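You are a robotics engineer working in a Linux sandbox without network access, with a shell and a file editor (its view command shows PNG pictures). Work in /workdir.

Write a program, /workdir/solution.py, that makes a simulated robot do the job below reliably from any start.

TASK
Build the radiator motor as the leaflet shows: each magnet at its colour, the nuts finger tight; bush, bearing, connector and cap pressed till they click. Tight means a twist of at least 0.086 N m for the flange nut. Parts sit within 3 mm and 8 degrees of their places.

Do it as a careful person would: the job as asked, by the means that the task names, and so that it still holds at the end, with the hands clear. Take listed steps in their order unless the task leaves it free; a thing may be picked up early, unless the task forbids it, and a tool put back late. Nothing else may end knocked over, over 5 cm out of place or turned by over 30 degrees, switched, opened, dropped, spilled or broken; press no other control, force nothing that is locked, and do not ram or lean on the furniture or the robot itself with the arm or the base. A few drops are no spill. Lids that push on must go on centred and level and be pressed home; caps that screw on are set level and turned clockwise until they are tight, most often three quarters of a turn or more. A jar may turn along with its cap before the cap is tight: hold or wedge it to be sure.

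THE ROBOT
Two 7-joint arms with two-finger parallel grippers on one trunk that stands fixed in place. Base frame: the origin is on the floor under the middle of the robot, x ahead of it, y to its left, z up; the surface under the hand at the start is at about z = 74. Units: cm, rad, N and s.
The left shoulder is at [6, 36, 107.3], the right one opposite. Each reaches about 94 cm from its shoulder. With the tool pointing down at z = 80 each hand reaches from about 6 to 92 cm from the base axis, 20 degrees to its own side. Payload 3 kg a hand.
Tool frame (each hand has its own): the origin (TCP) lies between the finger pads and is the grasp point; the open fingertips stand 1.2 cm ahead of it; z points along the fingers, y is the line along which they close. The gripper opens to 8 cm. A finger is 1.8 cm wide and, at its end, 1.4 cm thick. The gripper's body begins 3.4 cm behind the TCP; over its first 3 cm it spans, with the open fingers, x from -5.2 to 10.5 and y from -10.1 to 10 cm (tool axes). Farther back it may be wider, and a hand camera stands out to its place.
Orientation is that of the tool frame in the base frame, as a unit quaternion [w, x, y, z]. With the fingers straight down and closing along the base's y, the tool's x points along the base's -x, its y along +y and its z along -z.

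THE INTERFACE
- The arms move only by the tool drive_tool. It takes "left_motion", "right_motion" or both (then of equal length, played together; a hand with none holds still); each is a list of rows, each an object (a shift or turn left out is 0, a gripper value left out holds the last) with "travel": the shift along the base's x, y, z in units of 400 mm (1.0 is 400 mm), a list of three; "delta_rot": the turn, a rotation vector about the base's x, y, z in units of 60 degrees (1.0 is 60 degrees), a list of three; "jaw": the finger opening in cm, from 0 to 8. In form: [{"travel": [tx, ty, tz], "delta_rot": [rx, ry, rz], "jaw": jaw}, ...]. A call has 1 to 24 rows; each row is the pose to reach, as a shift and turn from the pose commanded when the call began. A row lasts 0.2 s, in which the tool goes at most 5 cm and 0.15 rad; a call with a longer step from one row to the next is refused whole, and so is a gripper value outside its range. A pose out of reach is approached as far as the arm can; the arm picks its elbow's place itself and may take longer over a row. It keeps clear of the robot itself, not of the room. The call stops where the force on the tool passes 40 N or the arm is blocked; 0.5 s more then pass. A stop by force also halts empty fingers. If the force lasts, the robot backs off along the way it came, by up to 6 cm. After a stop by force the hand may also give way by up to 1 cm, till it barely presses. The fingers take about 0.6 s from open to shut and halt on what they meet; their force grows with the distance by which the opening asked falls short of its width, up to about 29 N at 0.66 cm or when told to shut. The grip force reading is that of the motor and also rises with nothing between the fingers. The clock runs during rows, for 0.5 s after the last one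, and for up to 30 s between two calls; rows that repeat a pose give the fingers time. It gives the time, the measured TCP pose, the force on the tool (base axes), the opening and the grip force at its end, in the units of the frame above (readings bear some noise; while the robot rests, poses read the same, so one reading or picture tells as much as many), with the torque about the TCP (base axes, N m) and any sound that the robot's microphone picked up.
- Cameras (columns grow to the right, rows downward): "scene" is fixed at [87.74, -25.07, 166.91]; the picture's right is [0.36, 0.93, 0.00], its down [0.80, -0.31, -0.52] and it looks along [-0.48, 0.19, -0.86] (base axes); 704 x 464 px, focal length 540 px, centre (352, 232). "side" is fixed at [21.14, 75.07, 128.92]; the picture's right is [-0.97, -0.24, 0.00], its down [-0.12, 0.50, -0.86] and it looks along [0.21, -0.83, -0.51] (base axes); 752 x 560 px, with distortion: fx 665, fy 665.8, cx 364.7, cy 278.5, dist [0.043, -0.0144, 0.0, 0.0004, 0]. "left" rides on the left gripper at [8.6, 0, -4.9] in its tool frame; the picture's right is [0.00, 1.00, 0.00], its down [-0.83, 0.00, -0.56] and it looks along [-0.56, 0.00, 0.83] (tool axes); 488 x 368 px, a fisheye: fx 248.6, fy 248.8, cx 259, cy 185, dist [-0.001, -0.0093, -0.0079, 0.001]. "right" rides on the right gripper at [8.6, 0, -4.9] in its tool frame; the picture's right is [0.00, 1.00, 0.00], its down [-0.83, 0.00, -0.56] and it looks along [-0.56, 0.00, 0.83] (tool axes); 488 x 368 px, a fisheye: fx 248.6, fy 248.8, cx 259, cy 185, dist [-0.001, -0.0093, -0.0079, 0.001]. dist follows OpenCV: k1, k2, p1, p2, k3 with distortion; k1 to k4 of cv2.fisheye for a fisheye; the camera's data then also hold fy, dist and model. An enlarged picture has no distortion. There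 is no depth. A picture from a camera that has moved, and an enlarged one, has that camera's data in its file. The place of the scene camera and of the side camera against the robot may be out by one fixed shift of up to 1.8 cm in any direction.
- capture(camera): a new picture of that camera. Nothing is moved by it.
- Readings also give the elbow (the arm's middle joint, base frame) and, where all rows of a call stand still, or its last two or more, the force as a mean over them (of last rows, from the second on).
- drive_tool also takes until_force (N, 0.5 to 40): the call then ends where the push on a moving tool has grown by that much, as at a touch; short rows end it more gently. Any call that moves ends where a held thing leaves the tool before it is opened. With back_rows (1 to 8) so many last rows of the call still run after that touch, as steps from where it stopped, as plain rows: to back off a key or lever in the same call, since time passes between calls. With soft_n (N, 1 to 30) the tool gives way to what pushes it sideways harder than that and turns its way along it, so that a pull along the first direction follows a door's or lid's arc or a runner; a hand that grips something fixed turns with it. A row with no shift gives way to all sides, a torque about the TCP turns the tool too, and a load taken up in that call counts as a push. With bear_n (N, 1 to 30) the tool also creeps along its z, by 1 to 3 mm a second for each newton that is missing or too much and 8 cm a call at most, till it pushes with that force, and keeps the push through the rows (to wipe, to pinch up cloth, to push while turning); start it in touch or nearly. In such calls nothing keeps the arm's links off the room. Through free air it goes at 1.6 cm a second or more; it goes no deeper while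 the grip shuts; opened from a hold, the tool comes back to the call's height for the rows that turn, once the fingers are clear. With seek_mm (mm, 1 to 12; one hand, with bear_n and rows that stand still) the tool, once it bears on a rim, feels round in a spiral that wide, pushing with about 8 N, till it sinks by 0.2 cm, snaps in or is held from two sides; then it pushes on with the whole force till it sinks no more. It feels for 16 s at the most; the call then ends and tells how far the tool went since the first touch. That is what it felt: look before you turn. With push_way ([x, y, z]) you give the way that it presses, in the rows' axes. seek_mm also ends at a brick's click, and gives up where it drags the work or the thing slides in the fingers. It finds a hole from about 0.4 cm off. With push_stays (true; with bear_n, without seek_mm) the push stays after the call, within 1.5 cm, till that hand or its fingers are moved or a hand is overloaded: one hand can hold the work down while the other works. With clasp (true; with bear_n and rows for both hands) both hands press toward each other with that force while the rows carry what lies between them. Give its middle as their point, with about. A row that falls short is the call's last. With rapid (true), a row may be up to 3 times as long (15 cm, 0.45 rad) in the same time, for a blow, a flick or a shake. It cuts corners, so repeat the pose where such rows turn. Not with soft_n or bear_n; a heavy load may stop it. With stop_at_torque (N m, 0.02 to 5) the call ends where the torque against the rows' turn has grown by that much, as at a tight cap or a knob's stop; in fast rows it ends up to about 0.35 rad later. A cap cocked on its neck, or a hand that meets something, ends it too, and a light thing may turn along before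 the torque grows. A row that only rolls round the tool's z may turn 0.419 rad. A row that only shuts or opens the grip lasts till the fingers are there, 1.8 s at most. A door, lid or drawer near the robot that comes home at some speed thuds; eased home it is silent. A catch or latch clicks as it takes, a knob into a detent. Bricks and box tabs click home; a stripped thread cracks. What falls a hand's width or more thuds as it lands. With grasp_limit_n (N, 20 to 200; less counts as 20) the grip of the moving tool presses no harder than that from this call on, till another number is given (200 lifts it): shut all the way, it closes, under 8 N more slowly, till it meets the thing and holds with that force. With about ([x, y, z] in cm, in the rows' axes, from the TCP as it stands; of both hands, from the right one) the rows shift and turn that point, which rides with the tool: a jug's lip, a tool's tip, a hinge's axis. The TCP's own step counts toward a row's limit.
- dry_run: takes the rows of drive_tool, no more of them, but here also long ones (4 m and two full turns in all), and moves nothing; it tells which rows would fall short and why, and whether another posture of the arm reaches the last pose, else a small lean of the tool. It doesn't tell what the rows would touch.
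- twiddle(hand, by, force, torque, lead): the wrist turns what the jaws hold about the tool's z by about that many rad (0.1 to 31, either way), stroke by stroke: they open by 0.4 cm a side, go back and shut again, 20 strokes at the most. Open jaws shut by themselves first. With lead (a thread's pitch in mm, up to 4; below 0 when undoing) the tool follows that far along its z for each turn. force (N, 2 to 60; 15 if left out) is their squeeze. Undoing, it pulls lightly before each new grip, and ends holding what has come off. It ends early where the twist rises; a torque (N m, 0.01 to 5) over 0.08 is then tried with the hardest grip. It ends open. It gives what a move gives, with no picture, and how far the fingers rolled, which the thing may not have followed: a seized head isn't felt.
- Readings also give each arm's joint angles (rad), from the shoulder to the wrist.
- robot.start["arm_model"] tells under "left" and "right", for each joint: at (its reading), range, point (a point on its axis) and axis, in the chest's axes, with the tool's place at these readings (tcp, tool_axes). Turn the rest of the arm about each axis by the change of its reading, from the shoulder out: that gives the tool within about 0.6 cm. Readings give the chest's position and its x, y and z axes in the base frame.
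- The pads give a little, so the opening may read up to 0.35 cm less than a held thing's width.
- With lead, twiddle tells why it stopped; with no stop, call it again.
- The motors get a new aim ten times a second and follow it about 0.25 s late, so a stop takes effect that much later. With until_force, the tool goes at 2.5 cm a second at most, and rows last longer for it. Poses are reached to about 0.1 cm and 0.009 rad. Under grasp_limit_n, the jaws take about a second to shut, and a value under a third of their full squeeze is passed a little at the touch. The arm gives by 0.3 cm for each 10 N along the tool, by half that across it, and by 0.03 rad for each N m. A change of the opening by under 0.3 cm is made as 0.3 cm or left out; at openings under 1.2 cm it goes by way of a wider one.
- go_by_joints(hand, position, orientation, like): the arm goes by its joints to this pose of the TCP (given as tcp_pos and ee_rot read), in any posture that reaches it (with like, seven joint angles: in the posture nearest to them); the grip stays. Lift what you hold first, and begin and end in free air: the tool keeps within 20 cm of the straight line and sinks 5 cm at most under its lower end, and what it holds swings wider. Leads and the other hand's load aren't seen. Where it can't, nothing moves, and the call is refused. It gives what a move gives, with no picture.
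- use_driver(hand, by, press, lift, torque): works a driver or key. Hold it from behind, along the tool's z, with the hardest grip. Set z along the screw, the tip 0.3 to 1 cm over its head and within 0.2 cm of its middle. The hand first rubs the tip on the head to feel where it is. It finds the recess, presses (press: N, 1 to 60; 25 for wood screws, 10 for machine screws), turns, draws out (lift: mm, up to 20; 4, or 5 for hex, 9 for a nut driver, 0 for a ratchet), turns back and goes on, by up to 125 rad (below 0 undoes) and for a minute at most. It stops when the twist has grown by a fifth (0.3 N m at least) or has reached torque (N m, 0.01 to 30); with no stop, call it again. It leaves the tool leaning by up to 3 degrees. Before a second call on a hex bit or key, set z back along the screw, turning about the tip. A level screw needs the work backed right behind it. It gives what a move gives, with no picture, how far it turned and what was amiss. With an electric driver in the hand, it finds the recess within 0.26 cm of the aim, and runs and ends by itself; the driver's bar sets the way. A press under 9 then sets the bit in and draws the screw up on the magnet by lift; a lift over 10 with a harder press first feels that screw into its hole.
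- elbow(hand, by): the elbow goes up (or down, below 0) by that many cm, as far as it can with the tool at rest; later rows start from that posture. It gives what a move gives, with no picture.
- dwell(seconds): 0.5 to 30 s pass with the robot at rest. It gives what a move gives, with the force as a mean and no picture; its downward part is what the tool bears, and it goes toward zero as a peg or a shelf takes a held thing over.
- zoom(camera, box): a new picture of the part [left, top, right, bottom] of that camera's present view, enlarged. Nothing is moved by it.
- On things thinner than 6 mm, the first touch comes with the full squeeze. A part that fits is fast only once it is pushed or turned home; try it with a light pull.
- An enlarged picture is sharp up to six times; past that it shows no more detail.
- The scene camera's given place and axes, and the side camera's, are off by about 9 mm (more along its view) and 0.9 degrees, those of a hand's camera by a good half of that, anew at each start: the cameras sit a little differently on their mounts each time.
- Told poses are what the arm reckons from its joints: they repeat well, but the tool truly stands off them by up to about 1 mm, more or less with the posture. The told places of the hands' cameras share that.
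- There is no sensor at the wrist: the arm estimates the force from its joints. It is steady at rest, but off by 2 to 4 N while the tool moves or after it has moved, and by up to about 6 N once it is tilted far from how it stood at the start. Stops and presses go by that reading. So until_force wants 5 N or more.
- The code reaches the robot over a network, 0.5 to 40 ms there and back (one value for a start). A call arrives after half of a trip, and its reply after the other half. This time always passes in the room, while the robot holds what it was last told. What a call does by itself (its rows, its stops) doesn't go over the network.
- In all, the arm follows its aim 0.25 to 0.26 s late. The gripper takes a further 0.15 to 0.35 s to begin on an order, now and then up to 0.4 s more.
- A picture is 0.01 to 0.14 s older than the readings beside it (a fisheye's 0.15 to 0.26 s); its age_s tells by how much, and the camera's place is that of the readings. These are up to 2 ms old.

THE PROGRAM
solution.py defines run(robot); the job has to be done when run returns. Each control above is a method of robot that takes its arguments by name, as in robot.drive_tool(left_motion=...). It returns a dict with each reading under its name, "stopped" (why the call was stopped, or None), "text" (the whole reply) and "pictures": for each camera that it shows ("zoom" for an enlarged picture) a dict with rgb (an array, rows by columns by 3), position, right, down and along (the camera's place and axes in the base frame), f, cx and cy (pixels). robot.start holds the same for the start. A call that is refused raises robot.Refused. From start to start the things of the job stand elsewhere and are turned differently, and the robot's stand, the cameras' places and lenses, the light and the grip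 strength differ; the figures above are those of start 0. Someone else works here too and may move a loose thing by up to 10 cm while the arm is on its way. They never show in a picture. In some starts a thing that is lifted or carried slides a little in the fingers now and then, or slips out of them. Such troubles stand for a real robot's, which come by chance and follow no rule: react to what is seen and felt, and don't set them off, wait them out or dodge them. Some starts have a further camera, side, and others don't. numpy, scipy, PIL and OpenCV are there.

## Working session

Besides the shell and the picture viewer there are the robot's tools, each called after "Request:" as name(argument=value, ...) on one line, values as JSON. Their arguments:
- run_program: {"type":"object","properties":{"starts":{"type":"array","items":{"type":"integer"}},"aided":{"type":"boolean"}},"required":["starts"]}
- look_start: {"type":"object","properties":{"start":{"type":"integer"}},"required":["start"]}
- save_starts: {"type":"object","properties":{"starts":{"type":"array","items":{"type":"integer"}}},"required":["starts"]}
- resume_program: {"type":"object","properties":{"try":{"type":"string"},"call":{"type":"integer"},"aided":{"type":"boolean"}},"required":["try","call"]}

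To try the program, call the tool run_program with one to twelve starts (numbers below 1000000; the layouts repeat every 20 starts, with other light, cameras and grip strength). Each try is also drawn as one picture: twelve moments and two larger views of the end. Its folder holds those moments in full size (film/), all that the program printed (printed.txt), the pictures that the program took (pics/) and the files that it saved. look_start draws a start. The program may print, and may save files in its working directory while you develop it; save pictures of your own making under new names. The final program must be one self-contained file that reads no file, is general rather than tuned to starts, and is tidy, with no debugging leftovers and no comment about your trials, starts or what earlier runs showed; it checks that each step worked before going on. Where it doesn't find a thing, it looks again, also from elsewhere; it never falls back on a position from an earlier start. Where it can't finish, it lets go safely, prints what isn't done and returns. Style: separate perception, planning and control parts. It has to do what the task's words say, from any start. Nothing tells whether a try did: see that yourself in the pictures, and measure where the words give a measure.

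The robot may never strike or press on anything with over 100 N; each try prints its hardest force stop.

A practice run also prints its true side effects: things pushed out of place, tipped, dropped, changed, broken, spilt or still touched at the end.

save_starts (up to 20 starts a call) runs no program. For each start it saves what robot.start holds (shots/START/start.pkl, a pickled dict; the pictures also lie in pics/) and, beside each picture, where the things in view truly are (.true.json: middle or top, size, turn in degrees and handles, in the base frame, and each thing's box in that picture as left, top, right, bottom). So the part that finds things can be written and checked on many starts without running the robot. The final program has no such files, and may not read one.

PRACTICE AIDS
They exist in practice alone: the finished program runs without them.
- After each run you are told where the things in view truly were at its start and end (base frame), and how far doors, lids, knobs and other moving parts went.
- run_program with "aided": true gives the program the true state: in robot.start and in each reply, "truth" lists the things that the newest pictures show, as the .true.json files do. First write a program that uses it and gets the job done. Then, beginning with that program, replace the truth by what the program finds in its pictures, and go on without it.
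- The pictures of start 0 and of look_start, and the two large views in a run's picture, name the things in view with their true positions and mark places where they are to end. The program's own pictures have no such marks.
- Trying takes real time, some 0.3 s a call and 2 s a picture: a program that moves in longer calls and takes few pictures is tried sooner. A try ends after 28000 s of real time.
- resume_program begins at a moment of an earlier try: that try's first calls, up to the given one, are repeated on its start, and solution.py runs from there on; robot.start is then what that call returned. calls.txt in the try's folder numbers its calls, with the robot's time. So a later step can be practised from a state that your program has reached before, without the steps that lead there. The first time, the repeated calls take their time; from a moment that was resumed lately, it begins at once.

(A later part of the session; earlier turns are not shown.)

```bash
cd /workdir && cat src/b_shapes.py src/c_fit.py
```

```text
# =============================================================================
# Shapes: the parts, with z up and the origin under their middle as they are built in
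# =============================================================================

STUD_ANGLES = [a * DEG for a in (140, -50, -140, 50)]
STUD_RADIUS = 5.97
STUDS = [STUD_RADIUS * bearing(a) for a in STUD_ANGLES]
QUARTERS = [k * np.pi / 2 for k in range(4)]
FLOOR, LEDGE, RIM, STUD_TOP = 0.36, 1.13, 4.39, 7.14
MAGNET_CENTRE, BRUSH_CENTRE, SOCKET = 4.45, 2.55, -6.255
TIP = 1.23


def bevelled(inner, outer, height, inner_bevel, outer_bevel):
    bevel = max(inner_bevel, outer_bevel)
    return [ring(inner, outer, 0, height - bevel),
            ring(inner and inner + inner_bevel, outer - outer_bevel, height - bevel, height)]


def outline(half_x, half_y, z, centre=0.0):
    corners = [(centre + i * half_x, j * half_y, z) for i, j in ((-1, -1), (1, -1), (1, 1), (-1, 1))]
    return [segment(corners[k - 1], corners[k]) for k in range(4)]


def housing_shape():
    solids = [ring(4.83, 5.09, 0.28, RIM), ring(1.11, 1.375, FLOOR, 0.8), ring(4.17, 4.84, FLOOR, LEDGE),
              plain(ring(0, 4.85, 0, FLOOR))]
    for a, stud in zip(STUD_ANGLES, STUDS):
        solids += [ring(0, 0.294, RIM, STUD_TOP - 0.04, stud[:2]),
                   ring(0, 0.79, RIM - 0.33, RIM - 0.01, stud[:2], (a - np.pi / 2, a + np.pi / 2)),
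                   plain(block((5, STUD_RADIUS + 0.01), (-0.79, 0.79), (RIM - 0.33, RIM - 0.01), a))]
    for a in QUARTERS:
        solids.append(plain(block((4.2, 4.8), (-0.45, 0.45), (LEDGE, 3.9), a + np.pi / 4)))
    for side in (1, -1):
        solids += [ring(0, 0.88, 0.2, 0.27, (0, side * 6.2)), ring(0, 0.27, 0.27, 0.85, (0, side * 6.2)),
                   plain(block((5, 6.2), (-0.88, 0.88), (0, 0.27), side * np.pi / 2))]
    marks = [segment(4.83 * bearing(a + d) + (RIM + 0.01) * Z, 5.09 * bearing(a + d) + (RIM + 0.01) * Z)
             for a in QUARTERS for d in (-0.246, 0.246)]
    return Shape(solids, marks, 0.14)


def plate_shape():
    solids = [ring(4.7, 5.04, 0, 1.59), ring(1.78, 4.71, 0, 0.29), block((-7.24, -5.27), (-1.29, 1.29), (0, 1.19))]
    for a, stud in zip(STUD_ANGLES, STUDS):
        solids += [ring(0.335, 0.735, 0, 1.59, stud[:2]), plain(block((4.9, 5.4), (-0.35, 0.35), (0, 1.59), a))]
    for a in QUARTERS:
        solids += [block((1.84, 3.82), (0.59, 0.72), (0.29, 0.8), a),
                   block((1.84, 3.82), (-0.72, -0.59), (0.29, 0.8), a),
                   block((3.7, 3.82), (-0.59, 0.59), (0.29, 0.8), a)]
    return Shape(solids, outline(0.835, 1.14, 1.19, SOCKET), 0.14)


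def shield_shape():
    solids = [ring(0.875, 5.05, 0.17, 0.25), ring(0.875, 1.61, 0.25, 1.57), plain(ring(0.9, 5.0, 0, 0.2))]
    for a, stud in zip(STUD_ANGLES, STUDS):
        solids += [ring(0.335, 0.82, 0.17, 0.25, stud[:2]), plain(block((4.9, 5.5), (-0.55, 0.55), (0, 0.25), a))]
    return Shape(solids, spacing=0.14)


def armature_shape():
    return Shape([ring(0, 3.97, 1.45, 3.43), plain(ring(0, 2.0, 3.43, 3.95)), plain(ring(0, 0.5, 0, 1.45)),
                  ring(0, 1.365, 4.0, 5.38), ring(0, 1.3, 5.38, 5.43),
                  ring(0, 0.497, 5.43, 6.91), ring(0, 0.42, 6.91, 7.0)], spacing=0.1)


def connector_shape():
    return Shape([block((-0.69, 0.69), (-0.985, 0.985), (0, 2.6))],
                 outline(0.69, 0.985, 2.0) + outline(0.495, 0.75, 2.6), 0.07)


def nut_shape():
    corners = [(0.7 * bearing(k * np.pi / 3))[:2] for k in range(6)]
    return Shape([prism(corners, 0.11, 0.89), ring(0, 0.78, 0, 0.11)], [arc(0.33, 0.89), arc(0.33, 0)], 0.05)


SHAPES = {
    "housing": housing_shape(),
    "plate": plate_shape(),
    "shield": shield_shape(),
    "armature": armature_shape(),
    "nut": nut_shape(),
    "magnet": Shape([ring(4.2, 4.71, 0, 2.88, (-MAGNET_CENTRE, 0), (-0.62, 0.62))]),
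    "brush": Shape([block((-1.01, 1.01), (-0.44, 0.44), (0, 1.04)), ring(0, 0.195, 1.04, 1.1)], spacing=0.05),
    "connector": connector_shape(),
    "bush": Shape(bevelled(0.51, 0.995, 1.0, 0.13, 0.07), spacing=0.06),
    "spacer": Shape(bevelled(0.52, 0.85, 0.6, 0.06, 0.04), spacing=0.05),
    "bearing": Shape(bevelled(0.51, 1.295, 0.8, 0.05, 0.06), [arc(0.72, 0.8), arc(1.06, 0.8)], 0.08),
    "cap": Shape(bevelled(0, 2.0, 1.0, 0, 0.11), [arc(1.62, 0)], 0.08),
    "stand": Shape([ring(0.65, 2.4, 0, 1.1)]),
}


def fingers(opening):
    """The two fingers in the tool frame."""
    return finger_shape(round(opening, 1))


@functools.lru_cache(None)
def finger_shape(opening):
    steps = (((0, 1.4), (-0.55, TIP)), ((0.3, 2.0), (-1.3, -0.55)), ((0.7, 2.65), (-3.4, -1.3)))
    return Shape([block((-0.9, 0.9), sorted(side * (opening / 2 + y) for y in ys), zs)
                  for side in (1, -1) for ys, zs in steps], spacing=0.3)


HAND = Shape([block((-1.95, 1.95), (-10.3, 10.3), (-6, -3.4)), block((-2.6, 2.6), (-10.5, 10.5), (-13, -6.01)),
              block((-5.4, -2.61), (-1.9, 1.9), (-8.1, -4.3)), block((2.61, 7.5), (-0.7, 0.7), (-10, -6.6)),
              block((7.7, 10.6), (-1.5, 1.5), (-8, -5.6)), block((9.2, 10.0), (-1.5, 1.5), (-5.59, -4.8)),
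              ring(0, 5, -24, -13.01)], spacing=0.8)
PALM = Shape(HAND.solids[:1], spacing=0.8)
# The left (1) and right (-1) wrist, from their centres: x towards the tool's axis, z against the tool's z.
WRIST = {sign: Shape([block((-6, 13.5), (-6, 6), (-5.5, 8.5)),
                      block((-6, 5.5), sorted((sign * -6.01, sign * -13)), (-5.5, 8.5))], spacing=1.2)
         for sign in (1, -1)}

# The work place, in the housing's frame; the leaflet and its stand, from the middle of its foot.
MAT_X, MAT_Y, MAT_HEIGHT = (-17.0, 12.0), (-35.5, 35.5), 0.9
TABLE_FRONT, TABLE_RIGHT = -23.5, -60.0
MAT = Shape([block(MAT_X, MAT_Y, (-MAT_HEIGHT - 1, 0))], spacing=0.4)
TABLE = Shape([block((TABLE_FRONT, 50), (TABLE_RIGHT, 80), (-9, -MAT_HEIGHT))], spacing=3)
CLOTH = Shape([block((1, 34), (46, 76), (-1, 9))], spacing=1.5)
WALL = Shape([block((-60, 50), (-75, -62), (-1, 60))], spacing=10)
LEAFLET_WIDTH, LEAFLET_LENGTH, LEAFLET_SLOPE = 42.0, 29.7, 60 * DEG


def leaflet_shape():
    top = LEAFLET_LENGTH * bearing(LEAFLET_SLOPE)[[0, 2, 1]]
    solid = Solid([turn(-LEAFLET_SLOPE * Y) @ Z, X, Y, -Y, Z, -Z],
                  [0, 18, LEAFLET_WIDTH / 2, LEAFLET_WIDTH / 2, top[2], 0.5])
    side = LEAFLET_WIDTH / 2 * Y
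    solid.curves = [segment(-side, side), segment(side, side + top), segment(-side, top - side),
                    segment(top - side, top + side)]
    return Shape([solid], spacing=0.5)


LEAFLET = leaflet_shape()

# =============================================================================
# Perception: pictures and the fitting of shapes to their edges
# =============================================================================

CAMERA_LEAN = np.arctan2(0.5626, 0.8267)
MOUNT = pose((8.6, 0, -4.9), turn(-CAMERA_LEAN * Y) @ turn(np.pi / 2 * Z))


def told_camera(picture):
    axes = np.stack([picture["right"], picture["down"], picture["along"]], 1)
    return pose(picture["position"], Rotation.from_matrix(axes).as_matrix())


class View:
    """An enlarged picture of a hand camera, with the pose of the tool that carried it."""

    def __init__(self, picture, mount, opening, bias=(0, 0, 0)):
        self.rgb = np.asarray(picture["rgb"], np.float32)
        self.f, self.centre = picture["f"], vec(picture["cx"], picture["cy"]) - 0.5
        self.size = vec(*self.rgb.shape[1::-1])
        self.tool = shifted(told_camera(picture) @ inverse(MOUNT), bias)
        self.opening = opening
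        self.set_mount(mount)
        self._slopes, self._maps = None, {}

    def set_mount(self, mount):
        self.camera = self.tool @ mount
        self.eye = self.camera[:3, 3]

    def pixels(self, local):
        return local[..., :2] / np.maximum(local[..., 2:], 1e-3) * self.f + self.centre

    def project(self, points):
        return self.pixels(apply(inverse(self.camera), points))

    def ray(self, pixels):
        xy = (np.asarray(pixels, float) - self.centre) / self.f
        return unit(np.concatenate([xy, np.ones_like(xy[..., :1])], -1) @ self.camera[:3, :3].T)

    def on_level(self, pixels, z):
        rays = self.ray(pixels)
        return self.eye + rays * (z - self.eye[2]) / rays[..., 2:]

    def scale(self, point):
        """Pixels per cm at a point."""
        return self.f / max(apply(inverse(self.camera), point)[2], 1.0)

    def within(self, pixels, border=2):
        return ((pixels >= border) & (pixels <= self.size - 1 - border)).all(-1)

    def colours(self, points):
        return sample(self.rgb, self.project(points)[None])[0]

    @property
    def slopes(self):
        """Colour gradients along columns and rows, relative to the local brightness."""
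        if self._slopes is None:
            smooth = cv2.GaussianBlur(self.rgb, (0, 0), 1.0)
            level = cv2.GaussianBlur(smooth.mean(2), (0, 0), 5)[..., None] + 30
            self._slopes = [cv2.Sobel(smooth, -1, dx, 1 - dx) / (8 * level) for dx in (1, 0)]
        return self._slopes

    def edge_maps(self, shrink):
        """How much of an edge there is in each of eight directions, in a picture so many times smaller."""
        if shrink not in self._maps:
            size, maps = tuple(int(round(s / shrink)) for s in self.size), []
            for a in np.arange(8, dtype=np.float32) * np.float32(np.pi / 8):
                strength = saturated(edge_strength(*self.slopes, np.cos(a), np.sin(a))[1])
                strength = cv2.dilate(strength, np.ones((2 * int(shrink / 2) + 1,) * 2, np.uint8))
                small = cv2.GaussianBlur(cv2.resize(strength, size, interpolation=cv2.INTER_AREA), (0, 0), 0.7)
                maps.append(small - 0.7 * cv2.blur(small, (13, 13)))
            self._maps[shrink] = np.stack(maps)
        return self._maps[shrink]


def sample(image, pixels):
    pixels = pixels.astype(np.float32)
    return cv2.remap(image, pixels[..., 0], pixels[..., 1], cv2.INTER_LINEAR)


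def edge_strength(gx, gy, nx, ny):
    across = np.linalg.norm(gx * nx + gy * ny, axis=-1)
    along = np.linalg.norm(gy * nx - gx * ny, axis=-1)
    return across, np.maximum(across - 1.5 * along, 0)


def saturated(strength):
    return strength ** 2 / (strength ** 2 + 0.022 ** 2)


def visible_edges(shape, T, view, others=()):
    """Edge points of the shape that the view shows: in shape axes, as pixels, and their pixel normals."""
    points, tangents = shape.edges(apply(inverse(T), view.eye))
    relative = inverse(view.camera) @ T
    local = apply(relative, points)
    pixels = view.pixels(local)
    step = view.pixels(local + 0.01 * tangents @ relative[:3, :3].T) - pixels
    length = np.linalg.norm(step, axis=1) * local[:, 2] / (0.01 * view.f)
    keep = np.flatnonzero(view.within(pixels, 3) & (local[:, 2] > 1) & (length > 0.3))
    for other, place in [(shape, T), (fingers(view.opening), view.tool), (PALM, view.tool), *others]:
        if len(keep):
            back = inverse(place)
            keep = keep[~other.hides(apply(back @ T, points[keep]), apply(back, view.eye))]
    return points[keep], pixels[keep], unit(step[keep][:, ::-1] * (1, -1))


def edge_candidates(view, pixels, normals, reach):
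    """Offsets and strengths of the picture's edges on the normal through each pixel."""
    steps = np.arange(-reach - 1, reach + 2)
    where = pixels[:, None] + steps[None, :, None] * normals[:, None]
    gx, gy = (sample(g, where) for g in view.slopes)
    across, clean = edge_strength(gx, gy, normals[:, None, :1], normals[:, None, 1:])
    before, at, after = across[:, :-2], across[:, 1:-1], across[:, 2:]
    strength = np.where((at > before) & (at >= after), saturated(clean[:, 1:-1]), 0)
    offsets = steps[1:-1] + np.clip(0.5 * (after - before) / (2 * at - before - after + 1e-9), -0.5, 0.5)
    best = np.argsort(-strength * np.exp(-0.5 * (offsets / reach) ** 2), axis=1)[:, :5]
    return np.take_along_axis(offsets, best, 1), np.take_along_axis(strength, best, 1)


def align(views, shape, place, x, spread, slack, others=(), mounted=None):
    """Moves parameters x until the shape at place(x, k) lies on the edges of view k, for all views.

    spread says how far each parameter is expected to be from zero and slack how far (cm) the
    edges may be off to begin with; mounted(x), if given, is the camera mount to fit as well.
    """
    x = np.array(x, float)
    prior = np.diag(1 / np.square(spread))

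    def relative(k, x):
        return inverse(views[k].tool @ mounted(x) if mounted else views[k].camera) @ place(x, k)

    for stage in (slack, max(slack / 3, 0.03), 0.02):
        rates, offsets, strengths, scales = [], [], [], []
        for k, view in enumerate(views):
            if mounted:
                view.set_mount(mounted(x))
            T = place(x, k)
            points, pixels, normals = visible_edges(shape, T, view, others)
            if not len(points):
                continue
            scale = view.scale(apply(T, shape.middle))
            found = edge_candidates(view, pixels, normals, int(max(4, 2 * stage * scale)))
            moved = [view.pixels(apply(relative(k, x + 1e-4 * e), points)) for e in np.eye(len(x))]
            rates.append(np.stack([((m - pixels) * normals).sum(1) for m in moved], 1) / 1e-4)
            offsets.append(found[0])
            strengths.append(found[1])
            scales.append(np.full(len(points), scale))
        if not rates:
            break
        rates, offsets, strengths, scales = map(np.concatenate, (rates, offsets, strengths, scales))
        step = np.zeros(len(x))
        for width in np.geomspace(stage, stage / 3, 8):
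            sigma = np.maximum(width * scales, 0.9)
            gap = offsets - (rates @ step)[:, None]
            weight = strengths * np.exp(-0.5 * (gap / sigma[:, None]) ** 2)
            total = weight.sum(1)
            aim = (weight * offsets).sum(1) / (total + 1e-9)
            weighted = rates * (total / (total + 0.2) / (2 * sigma) ** 2)[:, None]
            step = np.linalg.solve(weighted.T @ rates + prior, weighted.T @ aim - prior @ x)
        x += step
    return x


def edge_hits(view, shape, T, others=()):
    """How well the view confirms each of the shape's visible edge points, from 0 to 1."""
    points, pixels, normals = visible_edges(shape, T, view, others)
    if not len(points):
        return np.zeros(0)
    sigma = max(1.0, 0.022 * view.scale(apply(T, shape.middle)))
    offsets, strengths = edge_candidates(view, pixels, normals, int(3 * sigma) + 1)
    return (strengths * np.exp(-0.5 * (offsets / sigma) ** 2)).max(1)


def edge_match(hits):
    return float(hits.sum() / (len(hits) + 5))


Fit = collections.namedtuple("Fit", "pose match evidence")


def fit(views, shape, T, shift=(1, 1, 1), twist=(0.3, 0.3, 0.3), slack=0.15, others=(), axes=None, play=0.04):
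    """Refines pose T; returns it with the share of edges that match and their weight of evidence.

    shift and twist give the expected error along and about the axes. Each view may be off by play
    across its line of sight, as the arm's reckoning is, and by more along it.
    """
    axes = np.eye(3) if axes is None else axes
    centre = pose(shape.middle)
    sights = [apply(T, shape.middle) - view.eye for view in views]
    frames = [turn_between(Z, sight) for sight in sights]
    spread = np.r_[shift, twist, np.ravel([(play, play, 0.015 * np.linalg.norm(s) / shape.radius) for s in sights])]
    free = np.flatnonzero(spread)

    def place(x, k=None):
        full = np.zeros(len(spread))
        full[free] = x
        error = 0 if k is None else frames[k] @ full[6 + 3 * k:9 + 3 * k]
        return nudged(T @ centre, np.r_[axes @ full[:3] + error, axes @ full[3:6]]) @ inverse(centre)

    x = align(views, shape, place, np.zeros(len(free)), spread[free], slack, others)
    hits = [edge_hits(view, shape, place(x, k), others) for k, view in enumerate(views)]
    return Fit(place(x), np.mean([edge_match(h) for h in hits]), sum((h - 0.3).sum() for h in hits))


def search(view, shape, guesses, reach, others=(), grain=0.05):
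    """Slides each guessed pose level by up to reach; returns (score, pose) pairs, best first."""
    scale = view.scale(apply(guesses[0], shape.middle))
    shrink = max(1.0, round(2 * grain * scale) / 2)
    maps = view.edge_maps(shrink)
    factor = view.size / maps.shape[:0:-1]
    radius = int(reach * scale / shrink) + 1
    maps = np.pad(maps, [(0, 0)] + [(radius + 1, radius + 1)] * 2)
    windows = np.lib.stride_tricks.sliding_window_view(maps, (2 * radius + 1,) * 2, (1, 2))
    found = []
    for T in guesses:
        _, pixels, normals = visible_edges(shape, T, view, others)
        if len(pixels) < 8:
            continue
        pick = slice(None, None, len(pixels) // 260 + 1)
        cells = np.round((pixels[pick] + 0.5) / factor - 0.5).astype(int) + 1
        bins = np.round(np.arctan2(normals[pick, 1], normals[pick, 0]) / (np.pi / 8)).astype(int) % 8
        scores = windows[bins, cells[:, 1], cells[:, 0]].mean(0)
        row, column = np.unravel_index(scores.argmax(), scores.shape)
        middle = apply(T, shape.middle)
        target = view.on_level(view.project(middle) + (vec(column, row) - radius) * factor, middle[2])
        found.append((float(scores.max()), shifted(T, target - middle)))
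    return ranked(found)


def best_fit(views, shape, guesses, reach, others=(), grain=0.05, tries=3, **options):
    """The best of the fits that start from the most promising guesses."""
    starts = [T for _, T in search(views[0], shape, guesses, reach, others, grain)[:tries]] or guesses[:1]
    return max((fit(views, shape, T, others=others, **options) for T in starts), key=lambda found: found.match)
```

```bash
cd /workdir && cat src/d_know.py src/e_find.py
```

```text
# =============================================================================
# Perception: what is known about the bench
# =============================================================================

class Thing:
    """A part as it was last seen, with the pictures that showed it."""

    def __init__(self, name, T, score=0.0, views=()):
        self.name, self.pose, self.score, self.views = name, T, score, list(views)
        self.kind = name.split()[-1]
        self.shape = SHAPES[self.kind]

    @property
    def middle(self):
        return apply(self.pose, self.shape.middle)

    @property
    def tilt(self):
        return angle_between(self.pose[:3, 2], Z)


class Bench:
    """The housing, the parts built into it (in its frame), the leaflet and the things that lie about."""

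    def __init__(self, housing, leaflet):
        self.housing, self.leaflet = housing, leaflet
        self.built = [Thing("housing", pose())]
        self.loose = []

    def motor(self):
        return Group((thing.shape, thing.pose) for thing in self.built)

    def local(self, points):
        return apply(inverse(self.housing), points)

    def mat_depth(self, points):
        """How far points lie inside the mat's outline; negative outside."""
        x, y, _ = np.moveaxis(self.local(points), -1, 0)
        return np.min([x - MAT_X[0], MAT_X[1] - x, y - MAT_Y[0], MAT_Y[1] - y], axis=0)

    def level(self, points):
        """The height of the mat or the table under points."""
        return self.housing[2, 3] - MAT_HEIGHT * (self.mat_depth(points) < 0)

    def ground(self):
        return [(TABLE, self.housing), (MAT, self.housing)]

    def fixtures(self):
        """What stays where it is, as (shape, pose) pairs."""
        return ([(thing.shape, self.housing @ thing.pose) for thing in self.built]
                + [(LEAFLET, self.leaflet), (CLOTH, self.housing), (WALL, self.housing)])

    def bodies(self, without=None):
        """Everything that stands on the table or beside it, as (shape, pose) pairs."""
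        return self.fixtures() + [(thing.shape, thing.pose) for thing in self.loose if thing is not without]


# =============================================================================
# Perception: the housing, the cameras' mounts and the leaflet
# =============================================================================

def pixel_grid(view, step):
    columns, rows = (np.arange(0, size - step + 1, step) + (step - 1) / 2 for size in view.size)
    return np.stack(np.meshgrid(columns, rows), -1)


def find_housing(view, level):
    """The housing's rough pose in an overview: the dark round thing whose edges fit best."""
    shape, grey = SHAPES["housing"], cv2.resize(view.rgb.mean(2), None, fx=0.5, fy=0.5, interpolation=cv2.INTER_AREA)
    places = view.on_level(pixel_grid(view, 2), level + 2)
    size = int(4 * view.scale(places[len(places) // 2, len(places) // 2]))
    darkness = 1 - cv2.blur(grey, (size, size)) / cv2.blur(grey, (int(2.5 * size),) * 2)
    darkness[(np.abs(places[..., 0] - 50) > 14) | (np.abs(places[..., 1]) > 22)] = 0
    fits = []
    for _, cell in peaks(darkness, size, 0.1)[:3]:
        guesses = [pose((*places[cell][:2], level), turn(a * DEG * Z)) for a in range(-12, 13, 3)]
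        fits.append(best_fit([view], shape, guesses, 2.5, grain=0.1, shift=(1, 1, 0), twist=(0, 0, 0.05), slack=0.25))
    return max(fits, key=lambda found: found.match).pose if fits else None


def peaks(values, spacing, least):
    """(value, cell) of the local maxima above least, highest first."""
    cells = np.argwhere((values == ndimage.maximum_filter(values, max(int(spacing), 3))) & (values > least))
    return ranked((values[tuple(cell)], tuple(cell)) for cell in cells)


def calibrate(views, rough):
    """The camera's true mount, the housing's pose and the worst match, from views of it from several sides."""
    shape = SHAPES["housing"]
    marks = np.array([p + z * Z for p in STUDS for z in (0, STUD_TOP)])
    seen = []
    for view in views:
        sight = unit(rough[:3, 3] - view.eye)
        guesses = [shifted(rough @ spin(a * DEG), d * sight) for a in (-2.5, 0, 2.5) for d in np.arange(-2.8, 2.9, 0.7)]
        found = best_fit([view], shape, guesses, 2.5, twist=(0.02, 0.02, 0.05), slack=0.25)
        if found.match > 0.45:
            seen.append((view, view.project(apply(found.pose, marks))))
    spread = np.r_[1, 1, 1, 0.02, 0.02, 0.02, 3, 3, 3, 0.003, 0.003, 0.1]

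    def mounted(x):
        return nudged(MOUNT, x[:6])

    def place(x, k=None):
        return nudged(rough, x[6:12] if k is None else x[6:12] + x[12 + 6 * k:18 + 6 * k])

    def misfit(x):
        gaps = [view.pixels(apply(inverse(view.tool @ mounted(x)) @ place(x), marks)) - pixels
                for view, pixels in seen]
        return np.r_[np.ravel(gaps), x / spread]

    x = least_squares(misfit, np.zeros(12), loss="soft_l1", x_scale=spread).x
    play = np.tile([0.04] * 3 + [0.0012] * 3, len(views))
    x = align(views, shape, place, np.r_[x, 0 * play], np.r_[spread, play], 0.1, mounted=mounted)
    for view in views:
        view.set_mount(mounted(x))
    return mounted(x), place(x), min(edge_match(edge_hits(view, shape, place(x, k))) for k, view in enumerate(views))


def find_leaflet(views, housing):
    guesses = [housing @ pose((17, 0, -MAT_HEIGHT / 2), turn(a * DEG * Z)) for a in np.arange(-15, 16, 1.5)]
    return best_fit(views, LEAFLET, guesses, 7, grain=0.2, tries=5, shift=(1, 1, 0), twist=(0, 0, 0.05), slack=0.5,
                    play=0.1)


# =============================================================================
# Perception: loose parts
# =============================================================================

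# A tint is (log of red over blue, log of green over their mean); light and shade change it little.
MAT_TINT, TABLE_TINT, TINT_NOISE = vec(0.26, 0.042), vec(0.465, 0.062), vec(0.04, 0.013)


# Each part's colours, of which the first leads to it, and the least area (cm2) that this one covers; large parts first.
LOOKS = (
    {"armature": (("copper", "grey"), 9), "plate": (("beige",), 9), "shield": (("brass", "grey"), 14)},
    {"red magnet": (("red",), 1.6), "blue magnet": (("blue",), 1.4), "connector": (("yellow",), 1.0),
     "cap": (("grey",), 2.6), "stand": (("wood",), 3.5)},
    {"bearing": (("red", "grey"), 0.2), "bush": (("brass", "grey"), 0.4), "brush": (("grey", "copper"), 0.4),
     "nut": (("grey",), 0.2), "spacer": (("grey",), 0.2)},
)
COLOURS = {name: colours for looks in LOOKS for name, (colours, _) in looks.items()}
SURE = 0.42  # the score from which a part counts as seen
ON_SIDE, ON_END, OVER = turn(np.pi / 2 * X), turn(np.pi / 2 * Y), turn(np.pi * X)
LEVEL = np.eye(3)
# The ways in which a part can rest: its attitude, the turn after which it looks the same, and the step to try.
RESTS = {
    "bush": [(LEVEL, 1, 1), (ON_SIDE, 180, 15)],
    "spacer": [(LEVEL, 1, 1), (ON_SIDE, 180, 15)],
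    "bearing": [(LEVEL, 1, 1), (ON_SIDE, 180, 15)],
    "stand": [(LEVEL, 1, 1)],
    "cap": [(LEVEL, 1, 1), (OVER, 1, 1), (ON_SIDE, 360, 15)],
    "nut": [(LEVEL, 60, 15), (OVER, 60, 15), (turn(100 * DEG * X), 360, 15)],
    "brush": [(LEVEL, 180, 12), (OVER, 180, 12), (ON_SIDE, 360, 12), (ON_END, 360, 15)],
    "connector": [(ON_END, 360, 12), (ON_SIDE, 360, 12), (LEVEL, 180, 12), (OVER, 180, 12)],
    "magnet": [(LEVEL, 360, 8), (ON_END, 180, 9), (ON_END.T, 180, 9)],
    "armature": [(LEVEL, 1, 1), (turn(22 * DEG * X), 360, 20)],
    "plate": [(LEVEL, 360, 5)],
    "shield": [(LEVEL, 360, 4)],
}


def landed(shape, T, bench, eye):
    """T moved along the line of sight until the shape rests on the mat or the table."""
    for _ in range(2):
        points = apply(T, shape.points)
        sight = apply(T, shape.middle) - eye
        on_mat = bench.mat_depth(points) > 0.08
        T = shifted(T, sight / sight[2] * (bench.housing[2, 3] - MAT_HEIGHT * ~on_mat - points[:, 2]).max())
    return T


def resting_poses(kind, spot, bench, eye):
    """Lists of poses at a spot, one list for each way of resting, with how far their tilt is in doubt."""
    shape = SHAPES[kind]
    depth = bench.mat_depth(spot)
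    outward = -unit([bench.mat_depth(spot + e) - bench.mat_depth(spot - e) for e in (0.1 * X, 0.1 * Y, 0 * Z)])
    on_edge = -shape.radius - 0.4 < depth < 0.9
    slopes = [(0,)] + ([(4, 8) if shape.radius > 4 else (13, 26, 39, 50)] if on_edge else [])
    for (R, period, step), tilts in itertools.product(RESTS[kind], slopes):
        attitudes = [turn(tilt * DEG * np.cross(Z, outward)) @ turn(a * DEG * Z) @ R
                     for tilt in tilts for a in range(0, period, step)]
        poses = [landed(shape, pose(spot - A @ shape.middle, A), bench, eye) for A in attitudes]
        yield poses, 0.15 if tilts[0] else 0.06 if np.abs(R[2]).max() < 0.999 or R is not LEVEL else 0.0


def dot_evidence(view, T):
    """What a view says for or against a brush's copper dot being where pose T has it."""
    spots = apply(T, [(0, 0, 1.1), (0.6, 0, 1.04), (-0.6, 0, 1.04)])
    if unit(view.eye - spots[0]) @ T[:3, 2] < 0.3:
        return 0
    colours = view.colours(spots) + 8
    warmth = np.log(colours[:, 0] / colours[:, 2])
    return 60 * np.clip((warmth[0] - warmth[1:].max() - 0.25) / 0.2, -1, 1)


def locate(views, kind, spot, reach, bench, others=()):
    """The fit of a part near a spot that the views give most evidence for; the first view leads the search."""
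    shape, view = SHAPES[kind], views[0]
    grain = max(0.05, 0.015 * shape.radius)
    starts = ranked((score, T, doubt) for poses, doubt in resting_poses(kind, spot, bench, view.eye)
                    for score, T in search(view, shape, poses, reach, others, grain)[:2])
    fits = []
    for score, T, doubt in starts[:8]:
        if score > 0.6 * starts[0][0]:
            found = fit(views, shape, landed(shape, T, bench, view.eye), (1, 1, 0.05 + doubt), (doubt, doubt, 0.3),
                        3 * grain, others)
            dots = sum(dot_evidence(v, found.pose) for v in views) if kind == "brush" else 0
            fits.append((found.evidence * (1 - 0.5 * doubt) + dots, found))
    return ranked(fits)[0][1] if fits else None


def blurred(image, sigma):
    """A wide Gaussian blur, done on a smaller copy."""
    factor = min(1.0, 2 / sigma)
    small = cv2.resize(image, None, fx=factor, fy=factor, interpolation=cv2.INTER_AREA)
    return cv2.resize(cv2.GaussianBlur(small, (0, 0), sigma * factor), image.shape[1::-1])


def disc(radius):
    return cv2.getStructuringElement(cv2.MORPH_ELLIPSE, (2 * int(round(radius)) + 1,) * 2)


def grown(mask, radius):
    """The mask made wider by so many cells, or narrower if that is negative."""
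    return (cv2.dilate if radius > 0 else cv2.erode)(mask.astype(np.uint8), disc(abs(radius))) > 0


class Scan:
    """A view, at half its resolution, split into bare ground and what stands out from it."""

    def __init__(self, view, bench):
        self.view, self.bench = view, bench
        self.rays = view.ray(pixel_grid(view, 2))
        drop = np.minimum(self.rays[..., 2:], -0.05)
        top, self.places = (view.eye + self.rays * (bench.housing[2, 3] - d - view.eye[2]) / drop for d in (0, MAT_HEIGHT))
        self.scale = view.scale(top[len(top) // 2, len(top) // 2]) / 2
        x, y, _ = np.moveaxis(bench.local(self.places), -1, 0)
        self.open = (x > TABLE_FRONT + 0.3) & (x < 45) & (y > TABLE_RIGHT + 0.6) & (y < 70) & (self.rays[..., 2] < -0.3)
        self.hide(bench.fixtures()[:-1] + [(fingers(view.opening), view.tool), (PALM, view.tool)], 0.35)
        small = cv2.resize(view.rgb, self.open.shape[::-1], interpolation=cv2.INTER_AREA)
        red, green, blue = np.moveaxis(np.log(cv2.GaussianBlur(small, (0, 0), max(0.6, 0.03 * self.scale)) + 8), -1, 0)
        self.tint = np.stack([red - blue, green - (red + blue) / 2], -1)
        oddness = self.balance(np.maximum(bench.mat_depth(top), bench.mat_depth(self.places)))
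        self.odd = grown(grown(oddness > 3, -0.09 * self.scale), 0.09 * self.scale)
        warm, green = np.moveaxis(self.tint, -1, 0)
        gold = green - 0.1 * warm - 0.017
        self.colours = {
            "grey": (warm < 0.2) & (warm > -0.4) & (np.abs(green) < 0.1) & (oddness > 2), "blue": warm < -0.35,
            "red": (green < -0.1) & (warm > 0.25), "copper": (warm > 0.6) & (np.abs(green + 0.03) < 0.12),
            "beige": (gold > 0.017) & (oddness > 2), "brass": gold > 0.045, "yellow": gold > 0.15,
            "wood": (warm > 0.36) & (np.abs(gold) < 0.035) & (oddness > 2.5)}

    def balance(self, mat_depth):
        """Takes the light's colour out of the tints; returns how unlike the ground each cell is."""
        step = TABLE_TINT - MAT_TINT
        for sigma, tolerance in ((50, 3), (50, 2), (4, 2), (2.5, 1.5), (0, 0)):
            share = np.clip((self.tint - MAT_TINT)[..., 0] / step[0], mat_depth < -0.3, mat_depth < 0.4)
            rest = self.tint - MAT_TINT - share[..., None] * step
            oddness = np.linalg.norm(rest / TINT_NOISE, axis=-1)
            if sigma:
                weight = self.open * np.exp(-0.5 * (oddness / tolerance) ** 2)
                sums = blurred(np.dstack([weight, weight[..., None] * rest]), min(sigma * self.scale, 200))
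                self.tint = self.tint - sums[..., 1:] / (sums[..., :1] + 0.02)
        return oddness

    def silhouette(self, shape, T):
        mask = np.zeros(self.rays.shape[:2], bool)
        middle = apply(T, shape.middle) - self.view.eye
        distance = np.linalg.norm(middle)
        near = self.rays @ middle > np.sqrt(max(distance ** 2 - shape.radius ** 2, 0))
        if near.any():
            back = inverse(T)
            far = self.view.eye + (distance + shape.radius) * self.rays[near]
            mask[near] = shape.hides(apply(back, far), apply(back, self.view.eye))
        return mask

    def hide(self, bodies, margin):
        for shape, T in bodies:
            self.open &= ~grown(self.silhouette(shape, T), margin * self.scale)

    def cover(self, thing):
        """The share of a thing that is in plain view, and how well its colours fill that and nothing around it."""
        inside = self.silhouette(thing.shape, thing.pose)
        coloured = np.any([self.colours[colour] for colour in COLOURS[thing.name]], axis=0) & self.open
        around = grown(inside, 0.45 * self.scale) & ~grown(inside, 0.2 * self.scale)
        shown = (inside & self.open).sum()
        framed = self.view.within(self.view.project(apply(thing.pose, thing.shape.points))).mean()
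        return (framed * shown / (inside.sum() + 1),
                (inside & coloured).sum() / (shown + 2 * (around & coloured).sum() + 1))

    def rate(self, name, found):
        """The thing at a fitted pose, scored by its edges and colours."""
        thing = Thing(name, found.pose, views=[self.view])
        share, fill = self.cover(thing)
        thing.score = found.match * np.sqrt(fill) * min(share / 0.45, 1)
        return thing

    def seeds(self, name, least, zone):
        """Places within the zone where there is enough of a part's leading colour."""
        shape = SHAPES[name.split()[-1]]
        sigma = 0.7 * shape.radius
        cells = self.colours[COLOURS[name][0]] & self.open
        area = blurred(cells.astype(np.float32), sigma * self.scale) * 2 * np.pi * sigma ** 2
        for _, cell in peaks(area, 3 * sigma * self.scale, least):
            if zone[cell]:
                height = self.bench.level(self.places[cell]) + shape.middle[2]
                yield self.view.eye + self.rays[cell] * (height - self.view.eye[2]) / self.rays[cell][2]

    def recognise(self, zone):
        """The parts that lie in a zone of the picture."""
        things = []
        for looks in LOOKS:
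            others = [(thing.shape, thing.pose) for thing in things] + [(SHAPES["housing"], self.bench.housing)]
            rivals = []
            for name, (_, least) in looks.items():
                kind = name.split()[-1]
                for spot in itertools.islice(self.seeds(name, least, zone), 5):
                    found = locate([self.view], kind, spot, 0.5 + 0.35 * SHAPES[kind].radius, self.bench, others)
                    if found:
                        rivals.append((name, found))
            while rivals:
                rated = [self.rate(*rival) for rival in rivals]
                best = max(rated, key=lambda thing: thing.score)
                note_rivals(rated)
                if best.score < SURE:
                    break
                things.append(best)
                self.hide([(best.shape, best.pose)], 0.25)
                rivals = [rival for rival, thing in zip(rivals, rated) if thing is not best and thing.score > 0.3]
        return things

    def blobs(self):
        """(place, reach) of the patches that nothing known accounts for, largest first."""
        odd = grown(self.odd & self.open, 0.5 * self.scale)
        labels, count = ndimage.label(odd)
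        found = []
        for k in range(1, count + 1):
            cells = (labels == k) & self.odd & self.open
            if cells.sum() > 0.45 * self.scale ** 2:
                places = self.view.on_level(2 * np.argwhere(cells)[:, ::-1] + 0.5, self.bench.housing[2, 3])
                middle = (places.min(0) + places.max(0)) / 2
                found.append((cells.sum(), middle, np.linalg.norm(places - middle, axis=1).max()))
        return [blob[1:] for blob in ranked(found)]

    def zone(self, place, reach):
        """The cells that see the mat's level within reach of a place."""
        drop = (place[2] - self.view.eye[2]) / np.minimum(self.rays[..., 2:], -0.05)
        return np.linalg.norm(self.view.eye + self.rays * drop - place, axis=-1) < reach
```

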